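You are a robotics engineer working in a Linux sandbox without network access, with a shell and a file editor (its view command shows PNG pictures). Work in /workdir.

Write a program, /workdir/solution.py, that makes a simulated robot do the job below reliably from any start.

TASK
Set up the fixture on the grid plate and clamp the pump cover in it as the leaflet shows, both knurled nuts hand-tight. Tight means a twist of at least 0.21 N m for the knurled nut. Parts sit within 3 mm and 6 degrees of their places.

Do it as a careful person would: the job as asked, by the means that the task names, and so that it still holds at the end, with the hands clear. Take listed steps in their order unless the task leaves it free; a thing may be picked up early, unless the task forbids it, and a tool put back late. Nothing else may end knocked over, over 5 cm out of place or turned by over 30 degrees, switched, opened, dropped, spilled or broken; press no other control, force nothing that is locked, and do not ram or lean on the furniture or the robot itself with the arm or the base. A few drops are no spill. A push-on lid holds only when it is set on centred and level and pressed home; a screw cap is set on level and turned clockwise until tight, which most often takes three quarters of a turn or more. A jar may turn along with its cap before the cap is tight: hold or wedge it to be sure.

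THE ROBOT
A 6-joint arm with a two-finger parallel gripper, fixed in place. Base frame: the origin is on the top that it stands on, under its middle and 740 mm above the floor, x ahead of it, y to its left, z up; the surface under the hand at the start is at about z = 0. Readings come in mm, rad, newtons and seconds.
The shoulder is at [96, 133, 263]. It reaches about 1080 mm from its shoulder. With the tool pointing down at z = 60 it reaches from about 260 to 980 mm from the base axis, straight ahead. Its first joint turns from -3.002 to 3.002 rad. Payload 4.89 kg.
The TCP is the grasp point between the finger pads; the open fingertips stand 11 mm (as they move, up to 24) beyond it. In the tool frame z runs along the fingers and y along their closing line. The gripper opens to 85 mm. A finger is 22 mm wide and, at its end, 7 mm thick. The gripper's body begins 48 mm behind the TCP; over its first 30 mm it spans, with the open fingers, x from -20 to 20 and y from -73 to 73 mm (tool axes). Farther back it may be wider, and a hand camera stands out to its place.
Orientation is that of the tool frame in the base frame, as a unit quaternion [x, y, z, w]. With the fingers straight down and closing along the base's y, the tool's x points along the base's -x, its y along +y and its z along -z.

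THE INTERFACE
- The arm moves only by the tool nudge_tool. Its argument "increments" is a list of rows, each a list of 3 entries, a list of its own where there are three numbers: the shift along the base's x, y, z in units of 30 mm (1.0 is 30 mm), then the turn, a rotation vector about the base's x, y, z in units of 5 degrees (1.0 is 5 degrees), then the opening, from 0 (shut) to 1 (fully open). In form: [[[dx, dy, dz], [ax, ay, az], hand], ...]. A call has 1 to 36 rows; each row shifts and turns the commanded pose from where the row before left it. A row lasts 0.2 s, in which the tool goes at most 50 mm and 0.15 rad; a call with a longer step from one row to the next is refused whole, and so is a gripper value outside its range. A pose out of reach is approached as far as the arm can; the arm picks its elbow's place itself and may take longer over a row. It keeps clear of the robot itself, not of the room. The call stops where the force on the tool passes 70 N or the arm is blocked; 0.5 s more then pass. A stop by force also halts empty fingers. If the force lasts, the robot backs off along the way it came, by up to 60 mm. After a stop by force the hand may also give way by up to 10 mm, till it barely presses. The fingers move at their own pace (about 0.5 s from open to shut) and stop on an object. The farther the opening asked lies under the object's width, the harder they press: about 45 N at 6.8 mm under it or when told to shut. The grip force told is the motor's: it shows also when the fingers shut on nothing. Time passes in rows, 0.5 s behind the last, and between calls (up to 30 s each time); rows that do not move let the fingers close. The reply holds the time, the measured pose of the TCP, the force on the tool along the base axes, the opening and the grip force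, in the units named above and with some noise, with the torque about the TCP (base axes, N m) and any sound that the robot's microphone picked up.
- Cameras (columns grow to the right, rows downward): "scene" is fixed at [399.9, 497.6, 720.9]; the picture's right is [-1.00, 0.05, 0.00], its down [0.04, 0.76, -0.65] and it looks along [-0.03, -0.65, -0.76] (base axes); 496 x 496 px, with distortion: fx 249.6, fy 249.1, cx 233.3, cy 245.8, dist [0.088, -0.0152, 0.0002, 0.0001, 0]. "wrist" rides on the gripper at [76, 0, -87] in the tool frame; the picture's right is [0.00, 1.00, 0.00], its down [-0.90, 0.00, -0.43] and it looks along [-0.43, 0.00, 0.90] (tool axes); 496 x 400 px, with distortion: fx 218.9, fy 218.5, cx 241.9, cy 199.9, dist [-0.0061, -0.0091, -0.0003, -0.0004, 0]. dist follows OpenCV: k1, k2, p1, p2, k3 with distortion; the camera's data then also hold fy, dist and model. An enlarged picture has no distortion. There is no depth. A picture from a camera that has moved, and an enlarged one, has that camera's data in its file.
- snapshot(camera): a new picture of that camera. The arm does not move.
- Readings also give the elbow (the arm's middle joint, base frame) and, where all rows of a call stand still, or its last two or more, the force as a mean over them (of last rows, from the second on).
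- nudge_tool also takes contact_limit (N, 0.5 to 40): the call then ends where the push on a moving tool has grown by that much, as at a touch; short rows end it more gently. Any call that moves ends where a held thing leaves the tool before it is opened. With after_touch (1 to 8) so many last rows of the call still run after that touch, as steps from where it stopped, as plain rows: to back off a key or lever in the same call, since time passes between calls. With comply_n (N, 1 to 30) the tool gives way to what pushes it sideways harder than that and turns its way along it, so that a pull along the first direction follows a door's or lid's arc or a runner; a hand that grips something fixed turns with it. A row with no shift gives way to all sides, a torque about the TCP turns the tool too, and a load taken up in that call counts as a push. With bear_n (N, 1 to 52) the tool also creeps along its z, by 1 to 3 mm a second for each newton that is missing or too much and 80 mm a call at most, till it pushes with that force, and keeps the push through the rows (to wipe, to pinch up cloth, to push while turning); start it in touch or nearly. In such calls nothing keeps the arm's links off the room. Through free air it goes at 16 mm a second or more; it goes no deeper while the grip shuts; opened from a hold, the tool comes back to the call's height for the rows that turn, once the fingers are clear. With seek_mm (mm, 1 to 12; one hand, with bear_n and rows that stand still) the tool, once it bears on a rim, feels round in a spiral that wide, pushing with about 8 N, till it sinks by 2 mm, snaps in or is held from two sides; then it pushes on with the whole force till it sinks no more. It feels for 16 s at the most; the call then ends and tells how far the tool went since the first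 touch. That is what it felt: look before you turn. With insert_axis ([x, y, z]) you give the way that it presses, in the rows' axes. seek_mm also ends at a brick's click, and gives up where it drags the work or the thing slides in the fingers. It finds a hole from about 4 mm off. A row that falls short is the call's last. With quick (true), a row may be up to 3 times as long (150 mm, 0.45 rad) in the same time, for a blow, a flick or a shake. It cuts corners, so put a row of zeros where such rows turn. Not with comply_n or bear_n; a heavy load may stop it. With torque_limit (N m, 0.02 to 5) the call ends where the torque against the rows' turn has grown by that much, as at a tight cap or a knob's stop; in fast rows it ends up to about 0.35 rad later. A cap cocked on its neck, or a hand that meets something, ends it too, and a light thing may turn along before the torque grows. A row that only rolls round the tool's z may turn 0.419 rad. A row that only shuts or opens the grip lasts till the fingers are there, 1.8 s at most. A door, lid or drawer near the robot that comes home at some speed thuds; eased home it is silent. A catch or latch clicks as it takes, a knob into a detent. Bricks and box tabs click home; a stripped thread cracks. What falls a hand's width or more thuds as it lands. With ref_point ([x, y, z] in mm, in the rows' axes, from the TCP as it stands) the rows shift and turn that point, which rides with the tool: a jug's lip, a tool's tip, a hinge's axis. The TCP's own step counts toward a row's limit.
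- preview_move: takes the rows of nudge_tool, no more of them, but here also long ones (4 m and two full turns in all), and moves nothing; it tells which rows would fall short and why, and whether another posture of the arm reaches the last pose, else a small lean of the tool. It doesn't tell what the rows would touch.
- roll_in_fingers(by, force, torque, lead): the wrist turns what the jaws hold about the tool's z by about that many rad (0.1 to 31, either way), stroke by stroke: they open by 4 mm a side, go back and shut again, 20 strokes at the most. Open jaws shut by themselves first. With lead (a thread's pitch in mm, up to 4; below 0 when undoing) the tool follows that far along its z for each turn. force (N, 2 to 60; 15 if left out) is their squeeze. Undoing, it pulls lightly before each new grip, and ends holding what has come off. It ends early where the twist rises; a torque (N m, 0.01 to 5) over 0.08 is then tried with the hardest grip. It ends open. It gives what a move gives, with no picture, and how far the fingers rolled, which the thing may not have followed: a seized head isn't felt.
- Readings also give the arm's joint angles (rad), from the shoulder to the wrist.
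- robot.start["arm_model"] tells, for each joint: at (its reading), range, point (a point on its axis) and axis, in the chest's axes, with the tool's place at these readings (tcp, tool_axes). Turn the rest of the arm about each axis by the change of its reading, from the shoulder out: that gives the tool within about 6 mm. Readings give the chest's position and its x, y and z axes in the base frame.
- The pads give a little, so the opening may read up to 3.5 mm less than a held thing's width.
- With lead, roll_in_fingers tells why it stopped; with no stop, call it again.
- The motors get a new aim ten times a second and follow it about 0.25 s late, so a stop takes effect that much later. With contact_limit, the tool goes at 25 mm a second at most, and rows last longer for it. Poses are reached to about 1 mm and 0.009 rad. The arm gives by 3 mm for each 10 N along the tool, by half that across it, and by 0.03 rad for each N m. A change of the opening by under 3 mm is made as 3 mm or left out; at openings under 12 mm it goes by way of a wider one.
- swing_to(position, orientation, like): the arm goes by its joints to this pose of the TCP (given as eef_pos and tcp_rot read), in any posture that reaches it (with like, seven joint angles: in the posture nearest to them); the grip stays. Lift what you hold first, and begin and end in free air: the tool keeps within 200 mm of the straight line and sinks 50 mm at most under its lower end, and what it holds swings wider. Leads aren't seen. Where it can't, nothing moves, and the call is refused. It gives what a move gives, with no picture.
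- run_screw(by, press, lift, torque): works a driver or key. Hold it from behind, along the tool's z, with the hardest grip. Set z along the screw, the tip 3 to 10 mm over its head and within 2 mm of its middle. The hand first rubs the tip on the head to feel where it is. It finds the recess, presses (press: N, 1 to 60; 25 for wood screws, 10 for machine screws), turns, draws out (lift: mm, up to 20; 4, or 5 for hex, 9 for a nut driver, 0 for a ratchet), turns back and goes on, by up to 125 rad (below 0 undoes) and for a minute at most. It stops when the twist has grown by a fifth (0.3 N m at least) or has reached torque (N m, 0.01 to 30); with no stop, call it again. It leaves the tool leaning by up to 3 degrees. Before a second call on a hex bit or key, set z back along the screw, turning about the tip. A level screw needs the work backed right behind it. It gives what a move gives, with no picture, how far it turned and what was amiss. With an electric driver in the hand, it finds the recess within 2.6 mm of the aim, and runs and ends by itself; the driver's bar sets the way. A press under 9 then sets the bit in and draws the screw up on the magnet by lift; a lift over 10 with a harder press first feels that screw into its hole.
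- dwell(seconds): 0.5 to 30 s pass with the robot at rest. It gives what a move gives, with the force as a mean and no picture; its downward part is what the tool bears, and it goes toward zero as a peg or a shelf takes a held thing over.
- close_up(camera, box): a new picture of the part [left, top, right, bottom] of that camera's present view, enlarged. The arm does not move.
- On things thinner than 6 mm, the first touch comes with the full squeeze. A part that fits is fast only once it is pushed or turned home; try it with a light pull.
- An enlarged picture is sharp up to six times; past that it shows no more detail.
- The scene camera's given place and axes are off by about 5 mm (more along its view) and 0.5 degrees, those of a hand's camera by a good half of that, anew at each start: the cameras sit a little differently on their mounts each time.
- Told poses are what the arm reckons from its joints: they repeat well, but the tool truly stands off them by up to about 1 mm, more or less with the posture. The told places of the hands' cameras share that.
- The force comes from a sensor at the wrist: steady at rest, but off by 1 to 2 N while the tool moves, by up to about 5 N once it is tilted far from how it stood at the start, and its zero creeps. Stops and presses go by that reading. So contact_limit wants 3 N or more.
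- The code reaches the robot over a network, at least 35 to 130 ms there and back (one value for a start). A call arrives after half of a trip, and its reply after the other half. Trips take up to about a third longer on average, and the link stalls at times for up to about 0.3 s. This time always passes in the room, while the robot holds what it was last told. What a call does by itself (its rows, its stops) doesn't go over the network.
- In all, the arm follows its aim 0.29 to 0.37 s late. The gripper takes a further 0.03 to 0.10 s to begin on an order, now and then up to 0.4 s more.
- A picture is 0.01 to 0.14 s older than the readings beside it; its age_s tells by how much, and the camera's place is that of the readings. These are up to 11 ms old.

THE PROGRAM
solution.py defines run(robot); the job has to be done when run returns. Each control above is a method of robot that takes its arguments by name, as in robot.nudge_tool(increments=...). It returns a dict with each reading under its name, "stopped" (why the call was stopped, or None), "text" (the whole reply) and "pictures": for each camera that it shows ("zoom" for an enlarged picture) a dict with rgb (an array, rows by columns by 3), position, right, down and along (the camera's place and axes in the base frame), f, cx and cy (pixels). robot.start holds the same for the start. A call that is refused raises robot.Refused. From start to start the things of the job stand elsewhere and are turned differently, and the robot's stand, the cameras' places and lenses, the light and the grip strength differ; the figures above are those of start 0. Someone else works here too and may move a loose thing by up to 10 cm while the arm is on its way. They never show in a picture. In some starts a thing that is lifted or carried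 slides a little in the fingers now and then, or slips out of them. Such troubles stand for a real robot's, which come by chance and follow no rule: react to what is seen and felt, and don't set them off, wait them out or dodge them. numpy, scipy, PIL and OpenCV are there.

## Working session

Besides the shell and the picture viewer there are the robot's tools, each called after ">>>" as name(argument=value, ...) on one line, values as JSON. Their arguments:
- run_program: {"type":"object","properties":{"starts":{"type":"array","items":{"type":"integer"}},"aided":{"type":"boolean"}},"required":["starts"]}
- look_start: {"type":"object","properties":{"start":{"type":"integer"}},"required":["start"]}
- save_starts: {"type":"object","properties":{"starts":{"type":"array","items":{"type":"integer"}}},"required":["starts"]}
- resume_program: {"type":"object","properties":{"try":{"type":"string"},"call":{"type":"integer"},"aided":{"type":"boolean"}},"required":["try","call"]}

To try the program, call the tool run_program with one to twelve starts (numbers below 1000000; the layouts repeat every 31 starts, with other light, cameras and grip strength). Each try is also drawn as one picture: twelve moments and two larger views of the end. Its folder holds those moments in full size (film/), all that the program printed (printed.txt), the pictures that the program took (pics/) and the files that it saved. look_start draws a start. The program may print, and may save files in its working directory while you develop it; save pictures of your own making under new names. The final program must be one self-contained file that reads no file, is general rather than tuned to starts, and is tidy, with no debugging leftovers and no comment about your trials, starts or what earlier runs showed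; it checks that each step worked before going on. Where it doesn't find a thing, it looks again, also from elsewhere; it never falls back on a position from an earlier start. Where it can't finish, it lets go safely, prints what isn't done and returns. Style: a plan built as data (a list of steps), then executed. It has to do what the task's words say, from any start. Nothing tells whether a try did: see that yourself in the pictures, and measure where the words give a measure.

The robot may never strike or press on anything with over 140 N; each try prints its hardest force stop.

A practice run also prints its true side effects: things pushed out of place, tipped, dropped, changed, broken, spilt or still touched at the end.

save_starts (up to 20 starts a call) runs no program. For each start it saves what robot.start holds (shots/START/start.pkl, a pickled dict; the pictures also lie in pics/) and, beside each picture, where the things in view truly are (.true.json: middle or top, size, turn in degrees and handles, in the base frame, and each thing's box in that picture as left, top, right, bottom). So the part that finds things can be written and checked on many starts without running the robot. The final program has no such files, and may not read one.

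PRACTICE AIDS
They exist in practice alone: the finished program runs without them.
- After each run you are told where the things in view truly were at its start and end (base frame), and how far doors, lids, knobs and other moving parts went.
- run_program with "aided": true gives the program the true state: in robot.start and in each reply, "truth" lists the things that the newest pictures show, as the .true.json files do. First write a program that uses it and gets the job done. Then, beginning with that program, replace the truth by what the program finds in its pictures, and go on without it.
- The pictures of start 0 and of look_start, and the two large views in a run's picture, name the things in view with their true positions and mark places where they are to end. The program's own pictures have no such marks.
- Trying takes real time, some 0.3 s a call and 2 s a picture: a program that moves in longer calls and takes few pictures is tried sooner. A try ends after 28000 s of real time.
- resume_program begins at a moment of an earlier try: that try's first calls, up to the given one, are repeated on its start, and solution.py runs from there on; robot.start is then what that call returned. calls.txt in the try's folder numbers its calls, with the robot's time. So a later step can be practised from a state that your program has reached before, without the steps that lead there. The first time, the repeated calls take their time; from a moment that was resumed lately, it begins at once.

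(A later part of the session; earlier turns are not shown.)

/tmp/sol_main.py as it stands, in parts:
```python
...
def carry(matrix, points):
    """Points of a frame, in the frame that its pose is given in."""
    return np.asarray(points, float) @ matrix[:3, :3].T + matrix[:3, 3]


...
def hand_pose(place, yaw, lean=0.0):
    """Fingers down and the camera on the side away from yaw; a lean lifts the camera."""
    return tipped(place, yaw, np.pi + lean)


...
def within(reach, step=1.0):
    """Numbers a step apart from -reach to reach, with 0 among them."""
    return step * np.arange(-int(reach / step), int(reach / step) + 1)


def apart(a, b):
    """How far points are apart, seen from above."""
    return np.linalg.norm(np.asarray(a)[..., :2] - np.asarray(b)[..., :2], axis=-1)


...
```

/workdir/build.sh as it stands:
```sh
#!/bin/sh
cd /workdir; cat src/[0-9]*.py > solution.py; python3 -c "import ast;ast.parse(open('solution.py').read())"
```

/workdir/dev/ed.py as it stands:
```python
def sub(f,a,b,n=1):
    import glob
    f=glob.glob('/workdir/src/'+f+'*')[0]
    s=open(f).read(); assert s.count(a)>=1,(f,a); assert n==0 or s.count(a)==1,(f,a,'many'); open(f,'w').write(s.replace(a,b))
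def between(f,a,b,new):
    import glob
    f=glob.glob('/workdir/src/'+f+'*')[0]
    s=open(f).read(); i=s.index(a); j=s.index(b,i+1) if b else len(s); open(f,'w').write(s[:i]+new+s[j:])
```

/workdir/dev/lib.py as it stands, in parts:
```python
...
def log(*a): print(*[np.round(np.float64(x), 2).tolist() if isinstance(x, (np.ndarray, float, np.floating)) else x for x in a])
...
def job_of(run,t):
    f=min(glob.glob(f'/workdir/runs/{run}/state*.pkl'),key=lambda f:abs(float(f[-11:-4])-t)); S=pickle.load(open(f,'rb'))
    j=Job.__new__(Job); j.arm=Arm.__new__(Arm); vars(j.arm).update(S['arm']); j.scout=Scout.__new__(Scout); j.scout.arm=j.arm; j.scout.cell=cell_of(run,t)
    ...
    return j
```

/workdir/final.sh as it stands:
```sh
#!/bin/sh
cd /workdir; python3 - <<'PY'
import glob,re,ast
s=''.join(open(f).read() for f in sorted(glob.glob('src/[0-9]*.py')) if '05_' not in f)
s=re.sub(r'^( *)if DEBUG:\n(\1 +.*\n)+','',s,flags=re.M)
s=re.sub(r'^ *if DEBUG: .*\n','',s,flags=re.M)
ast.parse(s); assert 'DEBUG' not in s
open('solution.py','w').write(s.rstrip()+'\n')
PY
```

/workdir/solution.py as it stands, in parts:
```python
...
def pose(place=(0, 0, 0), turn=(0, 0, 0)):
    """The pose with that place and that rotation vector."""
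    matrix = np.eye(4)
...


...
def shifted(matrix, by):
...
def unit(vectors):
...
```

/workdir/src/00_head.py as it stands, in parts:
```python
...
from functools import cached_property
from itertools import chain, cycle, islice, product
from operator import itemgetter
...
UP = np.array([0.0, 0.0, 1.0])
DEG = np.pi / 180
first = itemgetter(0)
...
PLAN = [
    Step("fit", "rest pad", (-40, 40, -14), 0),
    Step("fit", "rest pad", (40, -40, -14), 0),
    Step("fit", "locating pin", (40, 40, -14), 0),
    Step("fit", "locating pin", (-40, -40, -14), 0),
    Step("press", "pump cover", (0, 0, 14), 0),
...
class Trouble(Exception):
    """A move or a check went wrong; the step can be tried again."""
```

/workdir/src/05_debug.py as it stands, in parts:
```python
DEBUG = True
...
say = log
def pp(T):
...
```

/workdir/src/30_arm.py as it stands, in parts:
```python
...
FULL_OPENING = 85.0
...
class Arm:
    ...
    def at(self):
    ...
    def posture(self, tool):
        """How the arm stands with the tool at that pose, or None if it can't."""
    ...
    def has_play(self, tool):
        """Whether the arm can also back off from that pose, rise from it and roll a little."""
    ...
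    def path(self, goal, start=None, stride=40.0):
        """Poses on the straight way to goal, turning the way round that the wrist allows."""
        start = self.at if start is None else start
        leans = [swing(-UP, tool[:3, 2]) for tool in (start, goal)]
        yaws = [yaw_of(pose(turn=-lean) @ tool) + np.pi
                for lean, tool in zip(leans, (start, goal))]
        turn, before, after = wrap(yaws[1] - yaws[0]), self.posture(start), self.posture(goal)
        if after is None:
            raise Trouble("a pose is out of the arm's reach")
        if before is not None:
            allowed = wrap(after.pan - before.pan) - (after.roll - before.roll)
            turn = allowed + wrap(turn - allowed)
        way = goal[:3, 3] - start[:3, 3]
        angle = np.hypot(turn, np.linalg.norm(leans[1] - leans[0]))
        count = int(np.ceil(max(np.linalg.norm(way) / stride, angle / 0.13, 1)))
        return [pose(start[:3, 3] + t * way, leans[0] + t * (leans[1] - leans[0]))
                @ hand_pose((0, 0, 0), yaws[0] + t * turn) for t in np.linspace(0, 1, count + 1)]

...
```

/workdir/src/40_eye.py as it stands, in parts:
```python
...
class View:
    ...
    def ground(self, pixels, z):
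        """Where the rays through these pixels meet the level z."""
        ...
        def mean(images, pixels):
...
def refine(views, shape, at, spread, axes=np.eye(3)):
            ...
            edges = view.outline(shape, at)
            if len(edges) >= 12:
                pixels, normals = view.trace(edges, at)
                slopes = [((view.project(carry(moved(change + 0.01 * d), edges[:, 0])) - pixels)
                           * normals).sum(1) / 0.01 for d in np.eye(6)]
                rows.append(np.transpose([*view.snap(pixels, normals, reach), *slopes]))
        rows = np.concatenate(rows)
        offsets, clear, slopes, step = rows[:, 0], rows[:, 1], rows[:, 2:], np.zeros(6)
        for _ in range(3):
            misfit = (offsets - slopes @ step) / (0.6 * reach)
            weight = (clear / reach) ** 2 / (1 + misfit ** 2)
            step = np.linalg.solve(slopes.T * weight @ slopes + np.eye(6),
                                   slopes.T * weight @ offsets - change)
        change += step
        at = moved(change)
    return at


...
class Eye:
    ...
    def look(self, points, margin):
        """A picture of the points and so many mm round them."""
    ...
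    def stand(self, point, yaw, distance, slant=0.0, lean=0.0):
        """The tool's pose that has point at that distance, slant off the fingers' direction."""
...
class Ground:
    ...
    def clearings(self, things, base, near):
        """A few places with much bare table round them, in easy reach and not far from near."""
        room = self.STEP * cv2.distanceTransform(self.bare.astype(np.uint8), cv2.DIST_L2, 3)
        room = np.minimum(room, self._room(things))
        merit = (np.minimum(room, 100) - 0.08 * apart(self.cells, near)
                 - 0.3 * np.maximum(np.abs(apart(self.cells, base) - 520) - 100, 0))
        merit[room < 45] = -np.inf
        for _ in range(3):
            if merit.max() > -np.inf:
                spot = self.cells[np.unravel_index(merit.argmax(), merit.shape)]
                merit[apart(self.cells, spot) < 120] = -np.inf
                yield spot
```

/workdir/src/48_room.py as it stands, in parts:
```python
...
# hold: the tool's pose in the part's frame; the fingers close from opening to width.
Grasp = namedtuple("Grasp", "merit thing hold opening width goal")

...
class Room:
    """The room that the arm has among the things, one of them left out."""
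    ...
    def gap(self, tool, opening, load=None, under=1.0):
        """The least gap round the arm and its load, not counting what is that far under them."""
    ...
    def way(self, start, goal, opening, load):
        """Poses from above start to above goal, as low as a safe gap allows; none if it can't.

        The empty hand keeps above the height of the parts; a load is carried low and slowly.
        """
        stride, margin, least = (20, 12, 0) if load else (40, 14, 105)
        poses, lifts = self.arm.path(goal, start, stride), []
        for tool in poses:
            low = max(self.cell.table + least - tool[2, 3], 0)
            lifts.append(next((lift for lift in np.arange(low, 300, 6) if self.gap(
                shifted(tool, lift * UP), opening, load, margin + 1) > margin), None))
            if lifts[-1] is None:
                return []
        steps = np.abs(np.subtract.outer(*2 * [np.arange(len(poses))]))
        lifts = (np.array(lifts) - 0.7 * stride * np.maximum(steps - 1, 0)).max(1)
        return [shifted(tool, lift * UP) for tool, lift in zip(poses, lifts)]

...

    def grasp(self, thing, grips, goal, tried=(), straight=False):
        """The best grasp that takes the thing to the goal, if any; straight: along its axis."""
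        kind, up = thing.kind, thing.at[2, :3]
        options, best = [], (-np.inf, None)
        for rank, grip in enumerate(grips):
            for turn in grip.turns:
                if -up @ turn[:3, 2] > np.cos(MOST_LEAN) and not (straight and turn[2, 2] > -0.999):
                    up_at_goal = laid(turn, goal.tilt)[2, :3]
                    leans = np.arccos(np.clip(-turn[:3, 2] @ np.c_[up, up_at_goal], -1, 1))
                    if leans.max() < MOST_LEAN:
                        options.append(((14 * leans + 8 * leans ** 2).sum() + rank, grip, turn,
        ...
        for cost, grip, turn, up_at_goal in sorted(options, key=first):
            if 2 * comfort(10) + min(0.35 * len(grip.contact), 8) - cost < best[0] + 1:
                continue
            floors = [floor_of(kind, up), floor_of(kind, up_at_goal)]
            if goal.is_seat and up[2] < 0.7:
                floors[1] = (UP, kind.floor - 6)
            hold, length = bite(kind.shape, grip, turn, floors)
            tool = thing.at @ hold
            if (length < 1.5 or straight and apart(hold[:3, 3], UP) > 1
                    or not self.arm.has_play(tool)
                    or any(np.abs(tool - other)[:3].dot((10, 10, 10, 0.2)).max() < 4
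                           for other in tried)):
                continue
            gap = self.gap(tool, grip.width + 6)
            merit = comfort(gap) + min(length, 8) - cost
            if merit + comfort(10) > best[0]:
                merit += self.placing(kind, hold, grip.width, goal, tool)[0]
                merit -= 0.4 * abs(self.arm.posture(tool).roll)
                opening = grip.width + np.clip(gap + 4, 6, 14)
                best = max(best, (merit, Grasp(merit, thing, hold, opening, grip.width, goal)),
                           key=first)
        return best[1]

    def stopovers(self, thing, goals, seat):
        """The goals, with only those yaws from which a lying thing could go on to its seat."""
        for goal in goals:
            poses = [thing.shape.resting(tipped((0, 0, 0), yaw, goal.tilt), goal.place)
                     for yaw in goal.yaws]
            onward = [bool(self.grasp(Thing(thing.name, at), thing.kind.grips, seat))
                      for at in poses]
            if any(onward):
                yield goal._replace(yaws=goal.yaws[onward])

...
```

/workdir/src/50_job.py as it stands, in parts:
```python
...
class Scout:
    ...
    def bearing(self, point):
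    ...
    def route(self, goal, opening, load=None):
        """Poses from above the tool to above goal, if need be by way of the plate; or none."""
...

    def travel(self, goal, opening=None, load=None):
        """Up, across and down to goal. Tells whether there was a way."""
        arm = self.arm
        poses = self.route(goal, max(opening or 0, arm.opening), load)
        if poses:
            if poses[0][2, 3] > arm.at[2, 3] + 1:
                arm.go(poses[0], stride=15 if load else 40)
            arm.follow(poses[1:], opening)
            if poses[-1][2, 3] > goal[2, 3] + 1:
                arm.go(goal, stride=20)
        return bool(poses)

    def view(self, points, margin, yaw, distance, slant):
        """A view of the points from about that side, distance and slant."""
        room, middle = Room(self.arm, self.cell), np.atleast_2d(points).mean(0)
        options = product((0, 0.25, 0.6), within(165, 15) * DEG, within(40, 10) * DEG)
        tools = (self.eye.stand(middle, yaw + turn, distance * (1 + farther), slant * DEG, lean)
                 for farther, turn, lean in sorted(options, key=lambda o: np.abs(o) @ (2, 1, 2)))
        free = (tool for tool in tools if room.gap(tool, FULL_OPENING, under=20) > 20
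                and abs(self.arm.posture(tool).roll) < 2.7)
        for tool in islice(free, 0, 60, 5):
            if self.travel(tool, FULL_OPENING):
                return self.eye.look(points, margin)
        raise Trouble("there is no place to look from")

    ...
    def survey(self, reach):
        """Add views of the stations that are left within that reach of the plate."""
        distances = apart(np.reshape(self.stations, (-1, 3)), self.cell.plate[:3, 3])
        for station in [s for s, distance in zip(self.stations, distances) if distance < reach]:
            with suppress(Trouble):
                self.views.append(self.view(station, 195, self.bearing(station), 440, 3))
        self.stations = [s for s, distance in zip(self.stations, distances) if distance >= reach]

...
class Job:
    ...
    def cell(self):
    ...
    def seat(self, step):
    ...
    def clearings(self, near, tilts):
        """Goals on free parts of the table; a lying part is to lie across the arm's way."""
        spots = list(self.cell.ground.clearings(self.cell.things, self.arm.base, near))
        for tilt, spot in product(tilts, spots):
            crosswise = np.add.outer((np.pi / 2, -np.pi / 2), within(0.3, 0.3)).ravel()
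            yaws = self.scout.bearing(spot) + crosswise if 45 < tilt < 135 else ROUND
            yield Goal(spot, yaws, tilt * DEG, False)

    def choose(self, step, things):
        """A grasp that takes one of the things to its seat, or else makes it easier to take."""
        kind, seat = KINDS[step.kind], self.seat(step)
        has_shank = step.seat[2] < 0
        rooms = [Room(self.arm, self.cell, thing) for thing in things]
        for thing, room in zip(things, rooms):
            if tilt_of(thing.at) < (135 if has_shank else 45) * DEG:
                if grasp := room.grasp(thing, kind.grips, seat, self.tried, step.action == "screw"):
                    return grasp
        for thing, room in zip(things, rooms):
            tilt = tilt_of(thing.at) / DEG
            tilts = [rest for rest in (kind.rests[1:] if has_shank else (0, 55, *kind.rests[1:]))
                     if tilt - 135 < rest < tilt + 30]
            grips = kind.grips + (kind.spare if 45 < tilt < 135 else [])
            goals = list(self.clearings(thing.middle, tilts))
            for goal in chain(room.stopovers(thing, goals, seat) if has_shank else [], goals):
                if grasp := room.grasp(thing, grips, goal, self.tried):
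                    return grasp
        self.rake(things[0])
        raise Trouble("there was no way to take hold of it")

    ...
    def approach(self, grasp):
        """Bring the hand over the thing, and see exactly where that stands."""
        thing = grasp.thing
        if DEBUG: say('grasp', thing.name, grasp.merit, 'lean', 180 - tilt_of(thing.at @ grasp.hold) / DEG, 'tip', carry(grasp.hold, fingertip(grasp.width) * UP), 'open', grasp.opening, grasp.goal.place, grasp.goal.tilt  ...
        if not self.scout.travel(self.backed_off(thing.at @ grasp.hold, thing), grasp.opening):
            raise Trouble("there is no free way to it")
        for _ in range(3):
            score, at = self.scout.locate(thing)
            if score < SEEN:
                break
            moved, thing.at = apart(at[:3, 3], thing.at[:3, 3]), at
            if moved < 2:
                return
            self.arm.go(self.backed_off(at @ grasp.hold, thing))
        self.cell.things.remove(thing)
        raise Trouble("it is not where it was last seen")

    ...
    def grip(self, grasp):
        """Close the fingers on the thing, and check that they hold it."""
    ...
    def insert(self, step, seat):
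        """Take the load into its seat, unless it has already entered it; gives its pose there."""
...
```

View /workdir/dev/m.png

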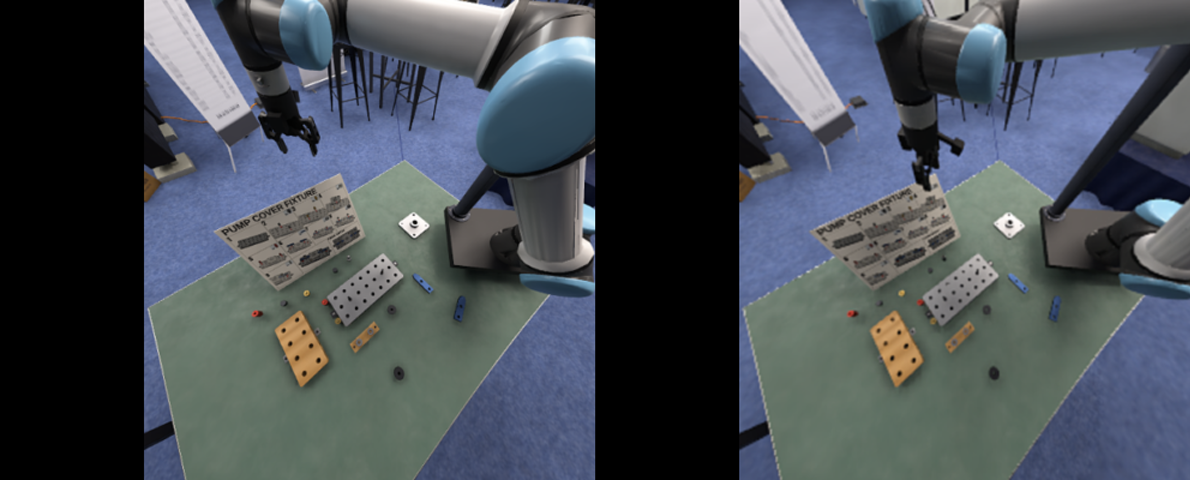

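```bash
cd /workdir && cat > /tmp/e.py <<'EOF'
import sys; sys.path.insert(0,'/workdir/dev')
from ed import *
sub('48','''    def grasp(self, thing, grips, goal, tried=(), straight=False):
        """The best grasp that takes the thing to the goal, if any; straight: along its axis."""
''','''    def grasp(self, thing, grips, goal, allowed=None, straight=False):
        """The best grasp that takes the thing to the goal, if there is one.

        allowed: a further test of the tool's pose and opening; straight: along the part's axis.
        """
''')
sub('48','''            if (length < 1.5 or straight and apart(hold[:3, 3], UP) > 1
                    or not self.arm.has_play(tool)
                    or any(np.abs(tool - other)[:3].dot((10, 10, 10, 0.2)).max() < 4
                           for other in tried)):
                continue
''','''            if length < 1.5 or straight and apart(hold[:3, 3], UP) > 1:
                continue
            if not self.arm.has_play(tool):
                continue
''')
sub('48','''                best = max(best, (merit, Grasp(merit, thing, hold, opening, grip.width, goal)),
                           key=first)
''','''                if merit > best[0] and (not allowed or allowed(tool, opening)):
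                    best = (merit, Grasp(thing, hold, opening, grip.width, goal))
''')
sub('48','"merit thing hold opening width goal"','"thing hold opening width goal"')
sub('50','thing.name, grasp.merit, ','thing.name, ')
between('50','''    def travel(self''','''        """Up, across''','''    def prober(self, patience):
        """A test whether there is a way to a pose, which gives up after so many noes.

        It does not ask again about a pose that has the wrist and the camera where a barred
        one has them.
        """
        barred = []

        def has_way(tool, opening):
            marks = carry(tool, [-self.arm.reach * UP, self.eye.mount[:3, 3]])
            if len(barred) >= patience or any(
                    (np.linalg.norm(marks - other, axis=1) < (40, 100)).all() for other in barred):
                return False
            if self.route(tool, opening):
                return True
            barred.append(marks)
            return False

        return has_way

    def travel(self, goal, opening=None, load=None):
''')
between('50','''    def view(self''','''        raise Trouble("there is no place to look from")''','''    def view(self, points, margin, yaw, distance, slant, patience=100):
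        """A view of the points from about that side, distance and slant."""
        room, has_way = Room(self.arm, self.cell), self.prober(patience)
        middle = np.atleast_2d(points).mean(0)
        options = product((0, 0.25, 0.6), within(165, 15) * DEG, within(40, 10) * DEG)
        for farther, turn, lean in sorted(options, key=lambda option: np.abs(option) @ (2, 1, 2)):
            tool = self.eye.stand(middle, yaw + turn, distance * (1 + farther), slant * DEG, lean)
            if (room.gap(tool, FULL_OPENING, under=20) > 20
                    and abs(self.arm.posture(tool).roll) < 2.7
                    and has_way(tool, FULL_OPENING) and self.travel(tool, FULL_OPENING)):
                return self.eye.look(points, margin)
''')
sub('50','''                self.views.append(self.view(station, 195, self.bearing(station), 440, 3))
''','''                self.views.append(self.view(station, 195, self.bearing(station), 440, 3, 15))
''')
sub('00','cycle, islice, product','cycle, product')
sub('50','''        rooms = [Room(self.arm, self.cell, thing) for thing in things]
        for thing, room in zip(things, rooms):
''','''        rooms = [Room(self.arm, self.cell, thing) for thing in things]
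        has_way = self.scout.prober(200)

        def allowed(tool, opening):
            is_new = all(np.abs(tool - other)[:3].dot((10, 10, 10, 0.2)).max() > 4
                         for other in self.tried)
            return is_new and has_way(tool, opening)

        for thing, room in zip(things, rooms):
''')
sub('50','''room.grasp(thing, kind.grips, seat, self.tried, step.action == "screw")''','''room.grasp(thing, kind.grips, seat, allowed, step.action != "fit")''')
sub('50','room.grasp(thing, grips, goal, self.tried)','room.grasp(thing, grips, goal, allowed)')
EOF
python3 /tmp/e.py; sh build.sh; python3 dev/resume.py 038_start16 stateA_00212.4.pkl
```

```text
call 202
```

>>> resume_program(try="038_start16", call=202)

```text
start 16: the program ran to its end; ended at 1004 s after 2587 calls; force stops 0; side effects: none; picture: runs/041_start16/film.png
truly, at the start (base frame, mm): rest pad middle [339.0, -830.0, 14.0], turned -74.0 degrees; rest pad middle [198.0, -667.0, 14.0], turned -29.0 degrees; locating pin middle [298.0, -756.0, 20.0], turned 34.0 degrees; locating pin middle [380.0, -617.0, 20.0], turned 57.0 degrees; heel post middle [381.0, -905.0, 26.0], turned -57.0 degrees; heel post middle [324.0, -676.0, 26.0], turned -39.0 degrees; datum ball middle [142.0, -618.0, 25.0], turned -111.0 degrees; pump cover middle [-66.0, -338.0, 17.0], turned -44.0 degrees; clamp strap middle [207.0, -307.0, 6.0], turned 48.0 degrees; thick washer middle [435.0, -534.0, 17.0], turned 135.0 degrees; clamp strap middle [284.0, -173.0, 6.0], turned -21.0 degrees; thick washer middle [400.0, -499.0, 17.0], turned 135.0 degrees; knurled nut middle [501.0, -397.0, 9.0], turned 78.0 degrees; knurled nut middle [322.0, -427.0, 9.0], turned 156.0 degrees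; leaflet middle [85.0, -782.0, 133.0], turned 132.0 degrees
truly, at the end (base frame, mm): rest pad middle [247.0, -474.0, 22.0], turned -46.0 degrees; rest pad middle [247.0, -587.0, 22.0], turned 12.0 degrees; locating pin middle [304.0, -531.0, 28.0], turned 29.0 degrees; locating pin middle [191.0, -530.0, 28.0], turned 36.0 degrees; heel post middle [381.0, -905.0, 26.0], turned -57.0 degrees; heel post middle [324.0, -676.0, 26.0], turned -39.0 degrees; datum ball middle [142.0, -618.0, 25.0], turned -111.0 degrees; pump cover middle [-132.0, -499.0, 17.0], turned -15.0 degrees; clamp strap middle [207.0, -307.0, 6.0], turned 48.0 degrees; thick washer middle [435.0, -534.0, 17.0], turned 135.0 degrees; clamp strap middle [284.0, -173.0, 6.0], turned -21.0 degrees; thick washer middle [400.0, -499.0, 17.0], turned 135.0 degrees; knurled nut middle [501.0, -397.0, 9.0], turned 78.0 degrees; knurled nut middle [322.0, -427.0, 9.0], turned 156.0 degrees; leaflet middle [85.0, -782.0, 133.0], turned 132.0 degrees
pump cover: there is no room to put it down as it is held
pump cover: there is no room to put it down as it is held
pump cover: there is no room to put it down as it is held
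pump cover: there is no room to put it down as it is held
pump cover: there is no room to put it down as it is held
pump cover: there is no room to put it down as it is held
pump cover: there is no room to put it down as it is held
Stopped: the pump cover gives too much trouble
Not done: press the pump cover at (0, 0)
Not done: fit the heel post at (-120, 0)
Not done: fit the heel post at (120, 0)
Not done: fit the clamp strap at (-86, 0)
Not done: fit the clamp strap at (86, 0)
Not done: fit the thick washer at (-80, 0)
Not done: fit the thick washer at (80, 0)
Not done: screw the knurled nut at (-80, 0)
Not done: screw the knurled nut at (80, 0)
Not done: fit the datum ball at (120, -40)
```

```bash
cd /workdir; sed -n 1,26p runs/041_start16/log.txt | cut -c1-170; grep -E "^grasp|^=====" runs/041_start16/log.txt | cut -c1-130 | tail -8
```

```text
===== pump cover (0, 0, 14) 212.4
      mem 106 cpu 0.74
grasp pump cover lean 40.0 tip [7.76, 4.48, 23.71] open 56.0 [-160.23, -478.38, -0.64] 0.0
      >  239.1 [305.0, -531.3, 105.4] [-0.1, -0.1, -0.3] 28.8  
      >  242.0 [-35.4, -344.6, 104.6] [-3.2, -1.6, -0.6] 56.8  
      >  243.2 [-34.1, -345.2, 70.5] [-3.8, -2.0, -0.5] 56.8  
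locate pump cover 0 0.98 [-0.75, -0.31, -0.46]
      > {'contact_limit': 8} 244.5 [-36.1, -345.7, 71.1] [-3.1, -1.8, -0.3] 56.8  
      > {'contact_limit': 6} 247.1 [-61.7, -339.6, 39.8] [-3.3, -2.0, -0.5] 56.8  
      >  248.4 [-61.4, -339.6, 39.7] [-2.9, -1.9, -0.1] 40.8  ['mean force: [-3.3, -1.92, -0.41]']
locate pump cover 1 0.99 [-0.0, -0.6, -0.01]
      >  250.2 [-61.0, -339.3, 57.8] [-4.0, -1.6, -5.5] 40.8  
      >  252.8 [-156.1, -479.7, 60.5] [-3.5, -1.9, -5.3] 40.8  
      > {'contact_limit': 5} 255.6 [-156.2, -480.0, 39.5] [-2.9, -2.2, -3.8] 40.4 stopped in row 11: the force on the tool changed by as much as was asked 
      >  256.8 [-156.4, -479.9, 39.6] [-3.6, -1.9, -0.8] 50.0  ['mean force: [-3.39, -2.01, -1.26]']
      >  258.5 [-130.7, -486.4, 71.6] [-3.7, -1.9, -0.4] 50.0  
      >  267.0 [-130.2, -486.3, 104.3] [-3.7, -1.9, -0.8] 50.0  
      >  271.7 [-68.1, -532.6, 266.7] [-1.8, 0.0, -0.5] 85.2  
      >  278.0 [-71.6, -463.0, 272.1] [-1.8, -2.0, 0.1] 85.2  
sighting pump cover 1.96 [-161.52, -478.37, 16.36] 0.0 True
      >  295.4 [-99.0, -466.9, 104.8] [-3.8, -3.9, -0.4] 85.2  
      >  296.3 [-98.9, -467.2, 93.2] [-2.9, -3.8, -0.2] 85.2  
      >  307.9 [-98.7, -467.0, 103.5] [-3.6, -4.0, -0.7] 85.2  
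      >  314.0 [-116.6, -503.0, 106.4] [-2.3, -0.4, -0.6] 85.2  
      >  314.9 [-117.6, -504.4, 102.1] [-2.2, -0.6, -0.5] 85.2  
  inspect 4 [('ver', 0.96, 0)]
===== pump cover (0, 0, 14) 631.1
grasp pump cover lean 40.0 tip [7.76, 4.48, 23.71] open 56.0 [-252.23, -362.38, -0.64] 0.0
===== pump cover (0, 0, 14) 723.6
grasp pump cover lean 40.0 tip [8.66, 2.32, 23.71] open 56.0 [-252.23, -366.38, -0.64] 0.0
===== pump cover (0, 0, 14) 824.0
grasp pump cover lean 35.0 tip [8.95, -0.0, 22.93] open 54.25 [-248.23, -370.38, -0.64] 0.0
===== pump cover (0, 0, 14) 917.2
grasp pump cover lean 35.0 tip [8.95, -0.0, 22.93] open 56.0 [-248.23, -366.38, -0.64] 0.0
```

```bash
cd /workdir && cat > /tmp/e.py <<'EOF'
import sys; sys.path.insert(0,'/workdir/dev')
from ed import *
sub('40','''"""A few places with much bare table round them, in easy reach and not far from near."""''','''"""Places with bare table round them; the roomy, handy and near ones come first."""''')
between('40','''        for _ in range(3):
            if merit.max()''',None,'''        while merit.max() > -np.inf:
            spot = self.cells[np.unravel_index(merit.argmax(), merit.shape)]
            merit[apart(self.cells, spot) < 120] = -np.inf
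            yield spot


''')
between('50','''        spots = list(self.cell.ground.clearings''','''            crosswise''','''        scout = self.scout
        spots = (spot for spot in self.cell.ground.clearings(self.cell.things, self.arm.base, near)
                 if scout.route(hand_pose(spot + 40 * UP, scout.bearing(spot)), FULL_OPENING))
        for tilt, spot in product(tilts, islice(spots, 3)):
''')
sub('50','yaws = self.scout.bearing(spot) + crosswise','yaws = scout.bearing(spot) + crosswise')
sub('00','cycle, product','cycle, islice, product')
sub('48','def stopovers(self, thing, goals, seat):','def stopovers(self, thing, goals, seat, allowed):')
sub('48','thing.kind.grips, seat))','thing.kind.grips, seat, allowed))')
sub('50','''            goals = list(self.clearings(thing.middle, tilts))
            for goal in chain(room.stopovers(thing, goals, seat) if has_shank else [], goals):
''','''            goals = list(self.clearings((thing.middle + seat.place) / 2, tilts))
            stopovers = room.stopovers(thing, goals, seat, self.scout.prober(40))
            for goal in chain(stopovers if has_shank else [], goals):
''')
EOF
python3 /tmp/e.py; sh build.sh; python3 dev/resume.py 038_start16 stateA_00212.4.pkl
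```

```text
call 202
```

>>> resume_program(try="038_start16", call=202)

```text
start 16: the program ran to its end; ended at 858 s after 374 calls; force stops 0; side effects: none; picture: runs/042_start16/film.png
truly, at the start (base frame, mm): rest pad middle [339.0, -830.0, 14.0], turned -74.0 degrees; rest pad middle [198.0, -667.0, 14.0], turned -29.0 degrees; locating pin middle [298.0, -756.0, 20.0], turned 34.0 degrees; locating pin middle [380.0, -617.0, 20.0], turned 57.0 degrees; heel post middle [381.0, -905.0, 26.0], turned -57.0 degrees; heel post middle [324.0, -676.0, 26.0], turned -39.0 degrees; datum ball middle [142.0, -618.0, 25.0], turned -111.0 degrees; pump cover middle [-66.0, -338.0, 17.0], turned -44.0 degrees; clamp strap middle [207.0, -307.0, 6.0], turned 48.0 degrees; thick washer middle [435.0, -534.0, 17.0], turned 135.0 degrees; clamp strap middle [284.0, -173.0, 6.0], turned -21.0 degrees; thick washer middle [400.0, -499.0, 17.0], turned 135.0 degrees; knurled nut middle [501.0, -397.0, 9.0], turned 78.0 degrees; knurled nut middle [322.0, -427.0, 9.0], turned 156.0 degrees; leaflet middle [85.0, -782.0, 133.0], turned 132.0 degrees
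truly, at the end (base frame, mm): locating pin middle [191.0, -530.0, 28.0], turned 36.0 degrees; heel post middle [163.0, -445.0, 34.0], turned -24.0 degrees; datum ball middle [191.0, -417.0, 33.0], turned -129.0 degrees; pump cover middle [248.0, -530.0, 53.0], turned -46.0 degrees; clamp strap middle [309.0, -591.0, 56.0], turned -45.0 degrees; clamp strap middle [186.0, -469.0, 56.0], turned 135.0 degrees; thick washer middle [304.0, -587.0, 65.0], turned 125.0 degrees; knurled nut middle [191.0, -474.0, 77.0], turned 34.0 degrees; knurled nut middle [304.0, -587.0, 77.0], turned 145.0 degrees; leaflet middle [85.0, -782.0, 133.0], turned 132.0 degrees
The fixture is set up and the cover is clamped.
```

```bash
cd /workdir && sh final.sh; awk 'length>100 {print NR": "$0}' solution.py; grep -n -B3 -A3 "what stands where" solution.py | head -9
```

```text
972-            yield spot
973-
974-
975:# ---------------------------------------------------------------- what stands where
976-
977-def attitudes(kind, tilt):
978-    """The turns, a step apart, that a part can have at that tilt in degrees."""
```

>>> run_program(starts=[47,95,49])

```text
start 47: the program ran to its end; ended at 949 s after 721 calls; force stops 0; side effects: none; picture: runs/043_start47/film.png
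truly, at the start (base frame, mm): rest pad middle [339.0, -830.0, 14.0], turned -74.0 degrees; rest pad middle [198.0, -667.0, 14.0], turned -29.0 degrees; locating pin middle [298.0, -756.0, 20.0], turned 34.0 degrees; locating pin middle [380.0, -617.0, 20.0], turned 57.0 degrees; heel post middle [381.0, -905.0, 26.0], turned -57.0 degrees; heel post middle [324.0, -676.0, 26.0], turned -39.0 degrees; datum ball middle [142.0, -618.0, 25.0], turned -111.0 degrees; pump cover middle [-66.0, -338.0, 17.0], turned -44.0 degrees; clamp strap middle [207.0, -307.0, 6.0], turned 48.0 degrees; thick washer middle [435.0, -534.0, 17.0], turned 135.0 degrees; clamp strap middle [284.0, -173.0, 6.0], turned -21.0 degrees; thick washer middle [400.0, -499.0, 17.0], turned 135.0 degrees; knurled nut middle [501.0, -397.0, 9.0], turned 78.0 degrees; knurled nut middle [322.0, -427.0, 9.0], turned 156.0 degrees
truly, at the end (base frame, mm): rest pad middle [248.0, -474.0, 22.0], turned -39.0 degrees; locating pin middle [304.0, -530.0, 28.0], turned 79.0 degrees; locating pin middle [191.0, -530.0, 28.0], turned 33.0 degrees; heel post middle [162.0, -445.0, 34.0], turned -24.0 degrees; heel post middle [332.0, -615.0, 34.0], turned -31.0 degrees; datum ball middle [191.0, -417.0, 33.0], turned -142.0 degrees; pump cover middle [247.0, -530.0, 53.0], turned -45.0 degrees; clamp strap middle [308.0, -591.0, 56.0], turned -45.0 degrees; clamp strap middle [186.0, -469.0, 56.0], turned 135.0 degrees; thick washer middle [304.0, -586.0, 65.0], turned 132.0 degrees; knurled nut middle [191.0, -474.0, 77.0], turned 52.0 degrees; knurled nut middle [304.0, -587.0, 77.0], turned 135.0 degrees; leaflet middle [85.0, -782.0, 133.0], turned 132.0 degrees
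clamp strap: a pose is out of the arm's reach
The fixture is set up and the cover is clamped.

start 95: the program ran to its end; ended at 860 s after 503 calls; force stops 0; side effects: none; picture: runs/043_start95/film.png
truly, at the start (base frame, mm): rest pad middle [782.0, -282.0, 14.0], turned 7.0 degrees; rest pad middle [688.0, -433.0, 14.0], turned 131.0 degrees; locating pin middle [1001.0, -308.0, 20.0], turned 135.0 degrees; locating pin middle [883.0, -453.0, 20.0], turned -163.0 degrees; heel post middle [557.0, -353.0, 26.0], turned 123.0 degrees; heel post middle [671.0, -543.0, 26.0], turned 145.0 degrees; datum ball middle [678.0, -488.0, 25.0], turned 110.0 degrees; pump cover middle [252.0, -67.0, 17.0], turned 130.0 degrees; clamp strap middle [741.0, -52.0, 6.0], turned -87.0 degrees; thick washer middle [788.0, -180.0, 17.0], turned 135.0 degrees; clamp strap middle [568.0, 47.0, 6.0], turned 42.0 degrees; thick washer middle [753.0, -145.0, 17.0], turned 135.0 degrees; knurled nut middle [413.0, -131.0, 9.0], turned -147.0 degrees; knurled nut middle [519.0, -274.0, 9.0], turned 79.0 degrees
truly, at the end (base frame, mm): rest pad middle [601.0, -120.0, 22.0], turned 145.0 degrees; locating pin middle [657.0, -176.0, 28.0], turned 134.0 degrees; locating pin middle [544.0, -177.0, 28.0], turned -166.0 degrees; heel post middle [686.0, -262.0, 34.0], turned 83.0 degrees; heel post middle [516.0, -92.0, 34.0], turned -148.0 degrees; datum ball middle [544.0, -64.0, 33.0], turned -158.0 degrees; pump cover middle [601.0, -176.0, 53.0], turned 135.0 degrees; clamp strap middle [662.0, -237.0, 56.0], turned -45.0 degrees; clamp strap middle [540.0, -116.0, 56.0], turned 135.0 degrees; thick washer middle [657.0, -233.0, 65.0], turned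 129.0 degrees; knurled nut middle [544.0, -120.0, 77.0], turned -127.0 degrees; knurled nut middle [658.0, -233.0, 77.0], turned 100.0 degrees; leaflet middle [389.0, -412.0, 133.0], turned 136.0 degrees
pump cover: it is not where it was last seen
The fixture is set up and the cover is clamped.

start 49: the program ran to its end; ended at 821 s after 432 calls; force stops 0; side effects: none; picture: runs/043_start49/film.png
truly, at the start (base frame, mm): rest pad middle [708.0, -200.0, 14.0], turned -9.0 degrees; rest pad middle [646.0, -479.0, 14.0], turned 165.0 degrees; locating pin middle [582.0, -460.0, 20.0], turned 44.0 degrees; locating pin middle [653.0, -422.0, 20.0], turned -168.0 degrees; heel post middle [711.0, -250.0, 26.0], turned 73.0 degrees; heel post middle [910.0, -337.0, 26.0], turned 91.0 degrees; datum ball middle [770.0, -200.0, 25.0], turned 39.0 degrees; pump cover middle [441.0, -181.0, 17.0], turned -100.0 degrees; clamp strap middle [265.0, -173.0, 6.0], turned -11.0 degrees; thick washer middle [634.0, -220.0, 17.0], turned -179.0 degrees; clamp strap middle [119.0, -291.0, 6.0], turned -87.0 degrees; thick washer middle [585.0, -220.0, 17.0], turned 180.0 degrees; knurled nut middle [741.0, -134.0, 9.0], turned -2.0 degrees; knurled nut middle [353.0, -459.0, 9.0], turned -108.0 degrees; leaflet middle [393.0, -612.0, 133.0], turned -177.0 degrees
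truly, at the end (base frame, mm): rest pad middle [460.0, -310.0, 22.0], turned -63.0 degrees; locating pin middle [460.0, -390.0, 28.0], turned 88.0 degrees; locating pin middle [540.0, -310.0, 28.0], turned -169.0 degrees; heel post middle [620.0, -350.0, 34.0], turned 54.0 degrees; heel post middle [380.0, -350.0, 34.0], turned 115.0 degrees; datum ball middle [380.0, -310.0, 33.0], turned 15.0 degrees; pump cover middle [499.0, -350.0, 53.0], turned 0.0 degrees; clamp strap middle [585.0, -350.0, 56.0], turned 0.0 degrees; clamp strap middle [415.0, -351.0, 56.0], turned 180.0 degrees; thick washer middle [580.0, -350.0, 65.0], turned 172.0 degrees; knurled nut middle [420.0, -350.0, 77.0], turned -30.0 degrees; knurled nut middle [580.0, -350.0, 77.0], turned -100.0 degrees; leaflet middle [393.0, -612.0, 133.0], turned -177.0 degrees
The fixture is set up and the cover is clamped.
```

```bash
cd /workdir && awk '{print $2, substr($4,1,2)}' runs/043_start47/calls.txt | awk '$1>365 && $1<480 {printf "%s%s ", $2, ($2=="pr"?"":"@"$1)}' | cut -c1-1500; echo; head -3 runs/043_start47/calls.txt; ls runs/043_start47/pics | wc -l
```

```text
nu@366.6 cl@366.7 pr pr pr nu@368.1 nu@371.8 nu@373.1 cl@373.1 nu@375.0 nu@376.4 cl@376.4 pr nu@377.8 nu@381.7 cl@381.8 nu@383.5 nu@384.4 nu@388.7 nu@390.3 nu@391.6 cl@391.6 pr pr nu@393.1 nu@398.0 nu@399.3 cl@399.4 nu@401.3 pr pr nu@402.4 nu@406.1 cl@406.2 pr pr nu@410.2 cl@410.2 pr pr nu@412.9 cl@413.0 pr pr nu@416.9 cl@417.0 pr pr nu@425.4 cl@425.5 pr pr pr nu@430.6 nu@431.9 cl@432.0 nu@433.9 nu@435.1 cl@435.2 pr nu@436.7 nu@441.6 cl@441.7 nu@443.4 nu@444.3 nu@448.8 nu@449.9 nu@451.2 cl@451.3 pr pr pr pr pr nu@453.2 nu@456.2 nu@457.5 cl@457.6 nu@459.1 nu@461.3 cl@461.4 pr nu@462.7 nu@465.0 nu@465.9 cl@466.0 nu@467.5 nu@468.4 nu@469.4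 nu@472.4 nu@473.5 nu@474.6 cl@474.7 pr pr pr pr pr pr nu@476.6 nu@479.0 

1 1.3 s nudge_tool
2 1.4 s preview_move
3 2.8 s nudge_tool
200
```

```bash
cd /workdir && cat > /tmp/e.py <<'EOF'
import sys; sys.path.insert(0,'/workdir/dev')
from ed import *
sub('30','''        if after is None:
''','''        if after is None:
            if DEBUG: import traceback; say('REACH', pp(start), pp(goal), before and before[:2], [f.name for f in traceback.extract_stack()[-6:]])
''')
sub('48','''        stride, margin, least = (20, 12, 0) if load else (40, 14, 105)
''','''        if self.arm.posture(goal) is None:
            return []
        stride, margin, least = (20, 12, 0) if load else (40, 14, 105)
''')
EOF
python3 /tmp/e.py; sh build.sh
```

```text
(no output)
```

>>> run_program(starts=[47])

```text
start 47: the program ran to its end; ended at 881 s after 652 calls; force stops 0; side effects: none; picture: runs/044_start47/film.png
truly, at the start (base frame, mm): rest pad middle [339.0, -830.0, 14.0], turned -74.0 degrees; rest pad middle [198.0, -667.0, 14.0], turned -29.0 degrees; locating pin middle [298.0, -756.0, 20.0], turned 34.0 degrees; locating pin middle [380.0, -617.0, 20.0], turned 57.0 degrees; heel post middle [381.0, -905.0, 26.0], turned -57.0 degrees; heel post middle [324.0, -676.0, 26.0], turned -39.0 degrees; datum ball middle [142.0, -618.0, 25.0], turned -111.0 degrees; pump cover middle [-66.0, -338.0, 17.0], turned -44.0 degrees; clamp strap middle [207.0, -307.0, 6.0], turned 48.0 degrees; thick washer middle [435.0, -534.0, 17.0], turned 135.0 degrees; clamp strap middle [284.0, -173.0, 6.0], turned -21.0 degrees; thick washer middle [400.0, -499.0, 17.0], turned 135.0 degrees; knurled nut middle [501.0, -397.0, 9.0], turned 78.0 degrees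; knurled nut middle [322.0, -427.0, 9.0], turned 156.0 degrees
truly, at the end (base frame, mm): locating pin middle [304.0, -530.0, 28.0], turned 87.0 degrees; locating pin middle [191.0, -530.0, 28.0], turned 43.0 degrees; heel post middle [162.0, -445.0, 34.0], turned -12.0 degrees; datum ball middle [191.0, -417.0, 33.0], turned -134.0 degrees; pump cover middle [248.0, -531.0, 53.0], turned -45.0 degrees; clamp strap middle [308.0, -591.0, 56.0], turned -45.0 degrees; clamp strap middle [187.0, -469.0, 56.0], turned 135.0 degrees; thick washer middle [304.0, -587.0, 65.0], turned 153.0 degrees; knurled nut middle [191.0, -474.0, 77.0], turned 51.0 degrees; knurled nut middle [304.0, -587.0, 77.0], turned 146.0 degrees; leaflet middle [85.0, -782.0, 133.0], turned 132.0 degrees
The fixture is set up and the cover is clamped.
```

```bash
cd /workdir && cat > /tmp/t.py <<'EOF'
import sys,time; sys.path.insert(0,'/workdir/dev')
from lib import *
L=open('/workdir/runs/044_start47/log.txt').read().split('\n')
print([l[:110] for l in L if l.startswith(('grasp clamp','locate clamp'))])
T=[float(l.split()[-1]) for l in L if l.startswith('===== clamp')]
j=job_of('044_start47',T[1]); a=j.arm
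print(a.base,a.offsets,a.upper,a.fore,a.reach,a.wrist,a.roll_limit)
t=[t for t in j.cell.things if t.name=='clamp strap' and t not in j.done.values()][0]
g=j.choose(PLAN[8],[t]); tool=t.at@g.hold; p=a.posture(tool); print(pp(tool),p[:2], np.linalg.norm(p.rods[0][1]-a.base))
EOF
python3 /tmp/t.py
```

```text
['grasp clamp strap lean 0.0 tip [-0.0, 0.0, 2.8] open 38.0 [308.18, -591.05, 49.66] 0.0', 'locate clamp strap 61 0.91 [-0.35, 0.44, 0.21]', 'locate clamp strap 62 0.89 [-0.26, 0.2, 0.08]', 'locate clamp strap 64 0.91 [0.33, 0.15, 0.41]', 'grasp clamp strap lean 5.0 tip [3.23, 0.0, 3.47] open 38.0 [186.48, -469.5, 49.66] 0.0', 'locate clamp strap 65 0.98 [-0.65, 0.4, -0.03]', 'locate clamp strap 66 0.95 [0.11, 0.52, 0.13]', 'locate clamp strap 68 0.91 [0.36, 0.38, 0.29]']
[ 59.9   0.  262.8] [  7.02 134.03] 425.0331255435458 391.9924106408184 242.03265 99.9593 3.0043300000000004Traceback (most recent call last):
  File "/tmp/t.py", line 9, in <module>
    g=j.choose(PLAN[8],[t]); tool=t.at@g.hold; p=a.posture(tool); print(pp(tool),p[:2], np.linalg.norm(p.rods[0][1]-a.base))
  File "<string>", line 1750, in choose
  File "<string>", line 1287, in grasp
  File "<string>", line 1746, in allowed
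  File "<string>", line 1355, in has_way
AttributeError: 'Scout' object has no attribute 'eye'
```

```bash
cd /workdir && cat > /tmp/e.py <<'EOF'
import sys; sys.path.insert(0,'/workdir/dev')
from ed import *
between('30','''    def has_play(self''','''    def path(self''','''    def has_play(self, tool):
        """Whether the arm can also back off and rise from that pose, and miss it a little."""
        outward = 7 * unit((tool[:3, 3] - self.base) * (1, 1, 0))
        around = [shifted(tool @ pose((0, 0, -back), side * 0.08 * UP), side * outward)
                  for back in (0, 50) for side in (1, -1)]
        return all(self.posture(other) for other in [tool, shifted(tool, 90 * UP), *around])

''')
EOF
python3 /tmp/e.py; sed -i "/say('REACH'/d" src/30_arm.py; sh final.sh; awk 'length>100' solution.py | wc -l; md5sum solution.py
```

```text
0
e57c9b91f3e84fb5d53fbbacd31ff8ff  solution.py
```

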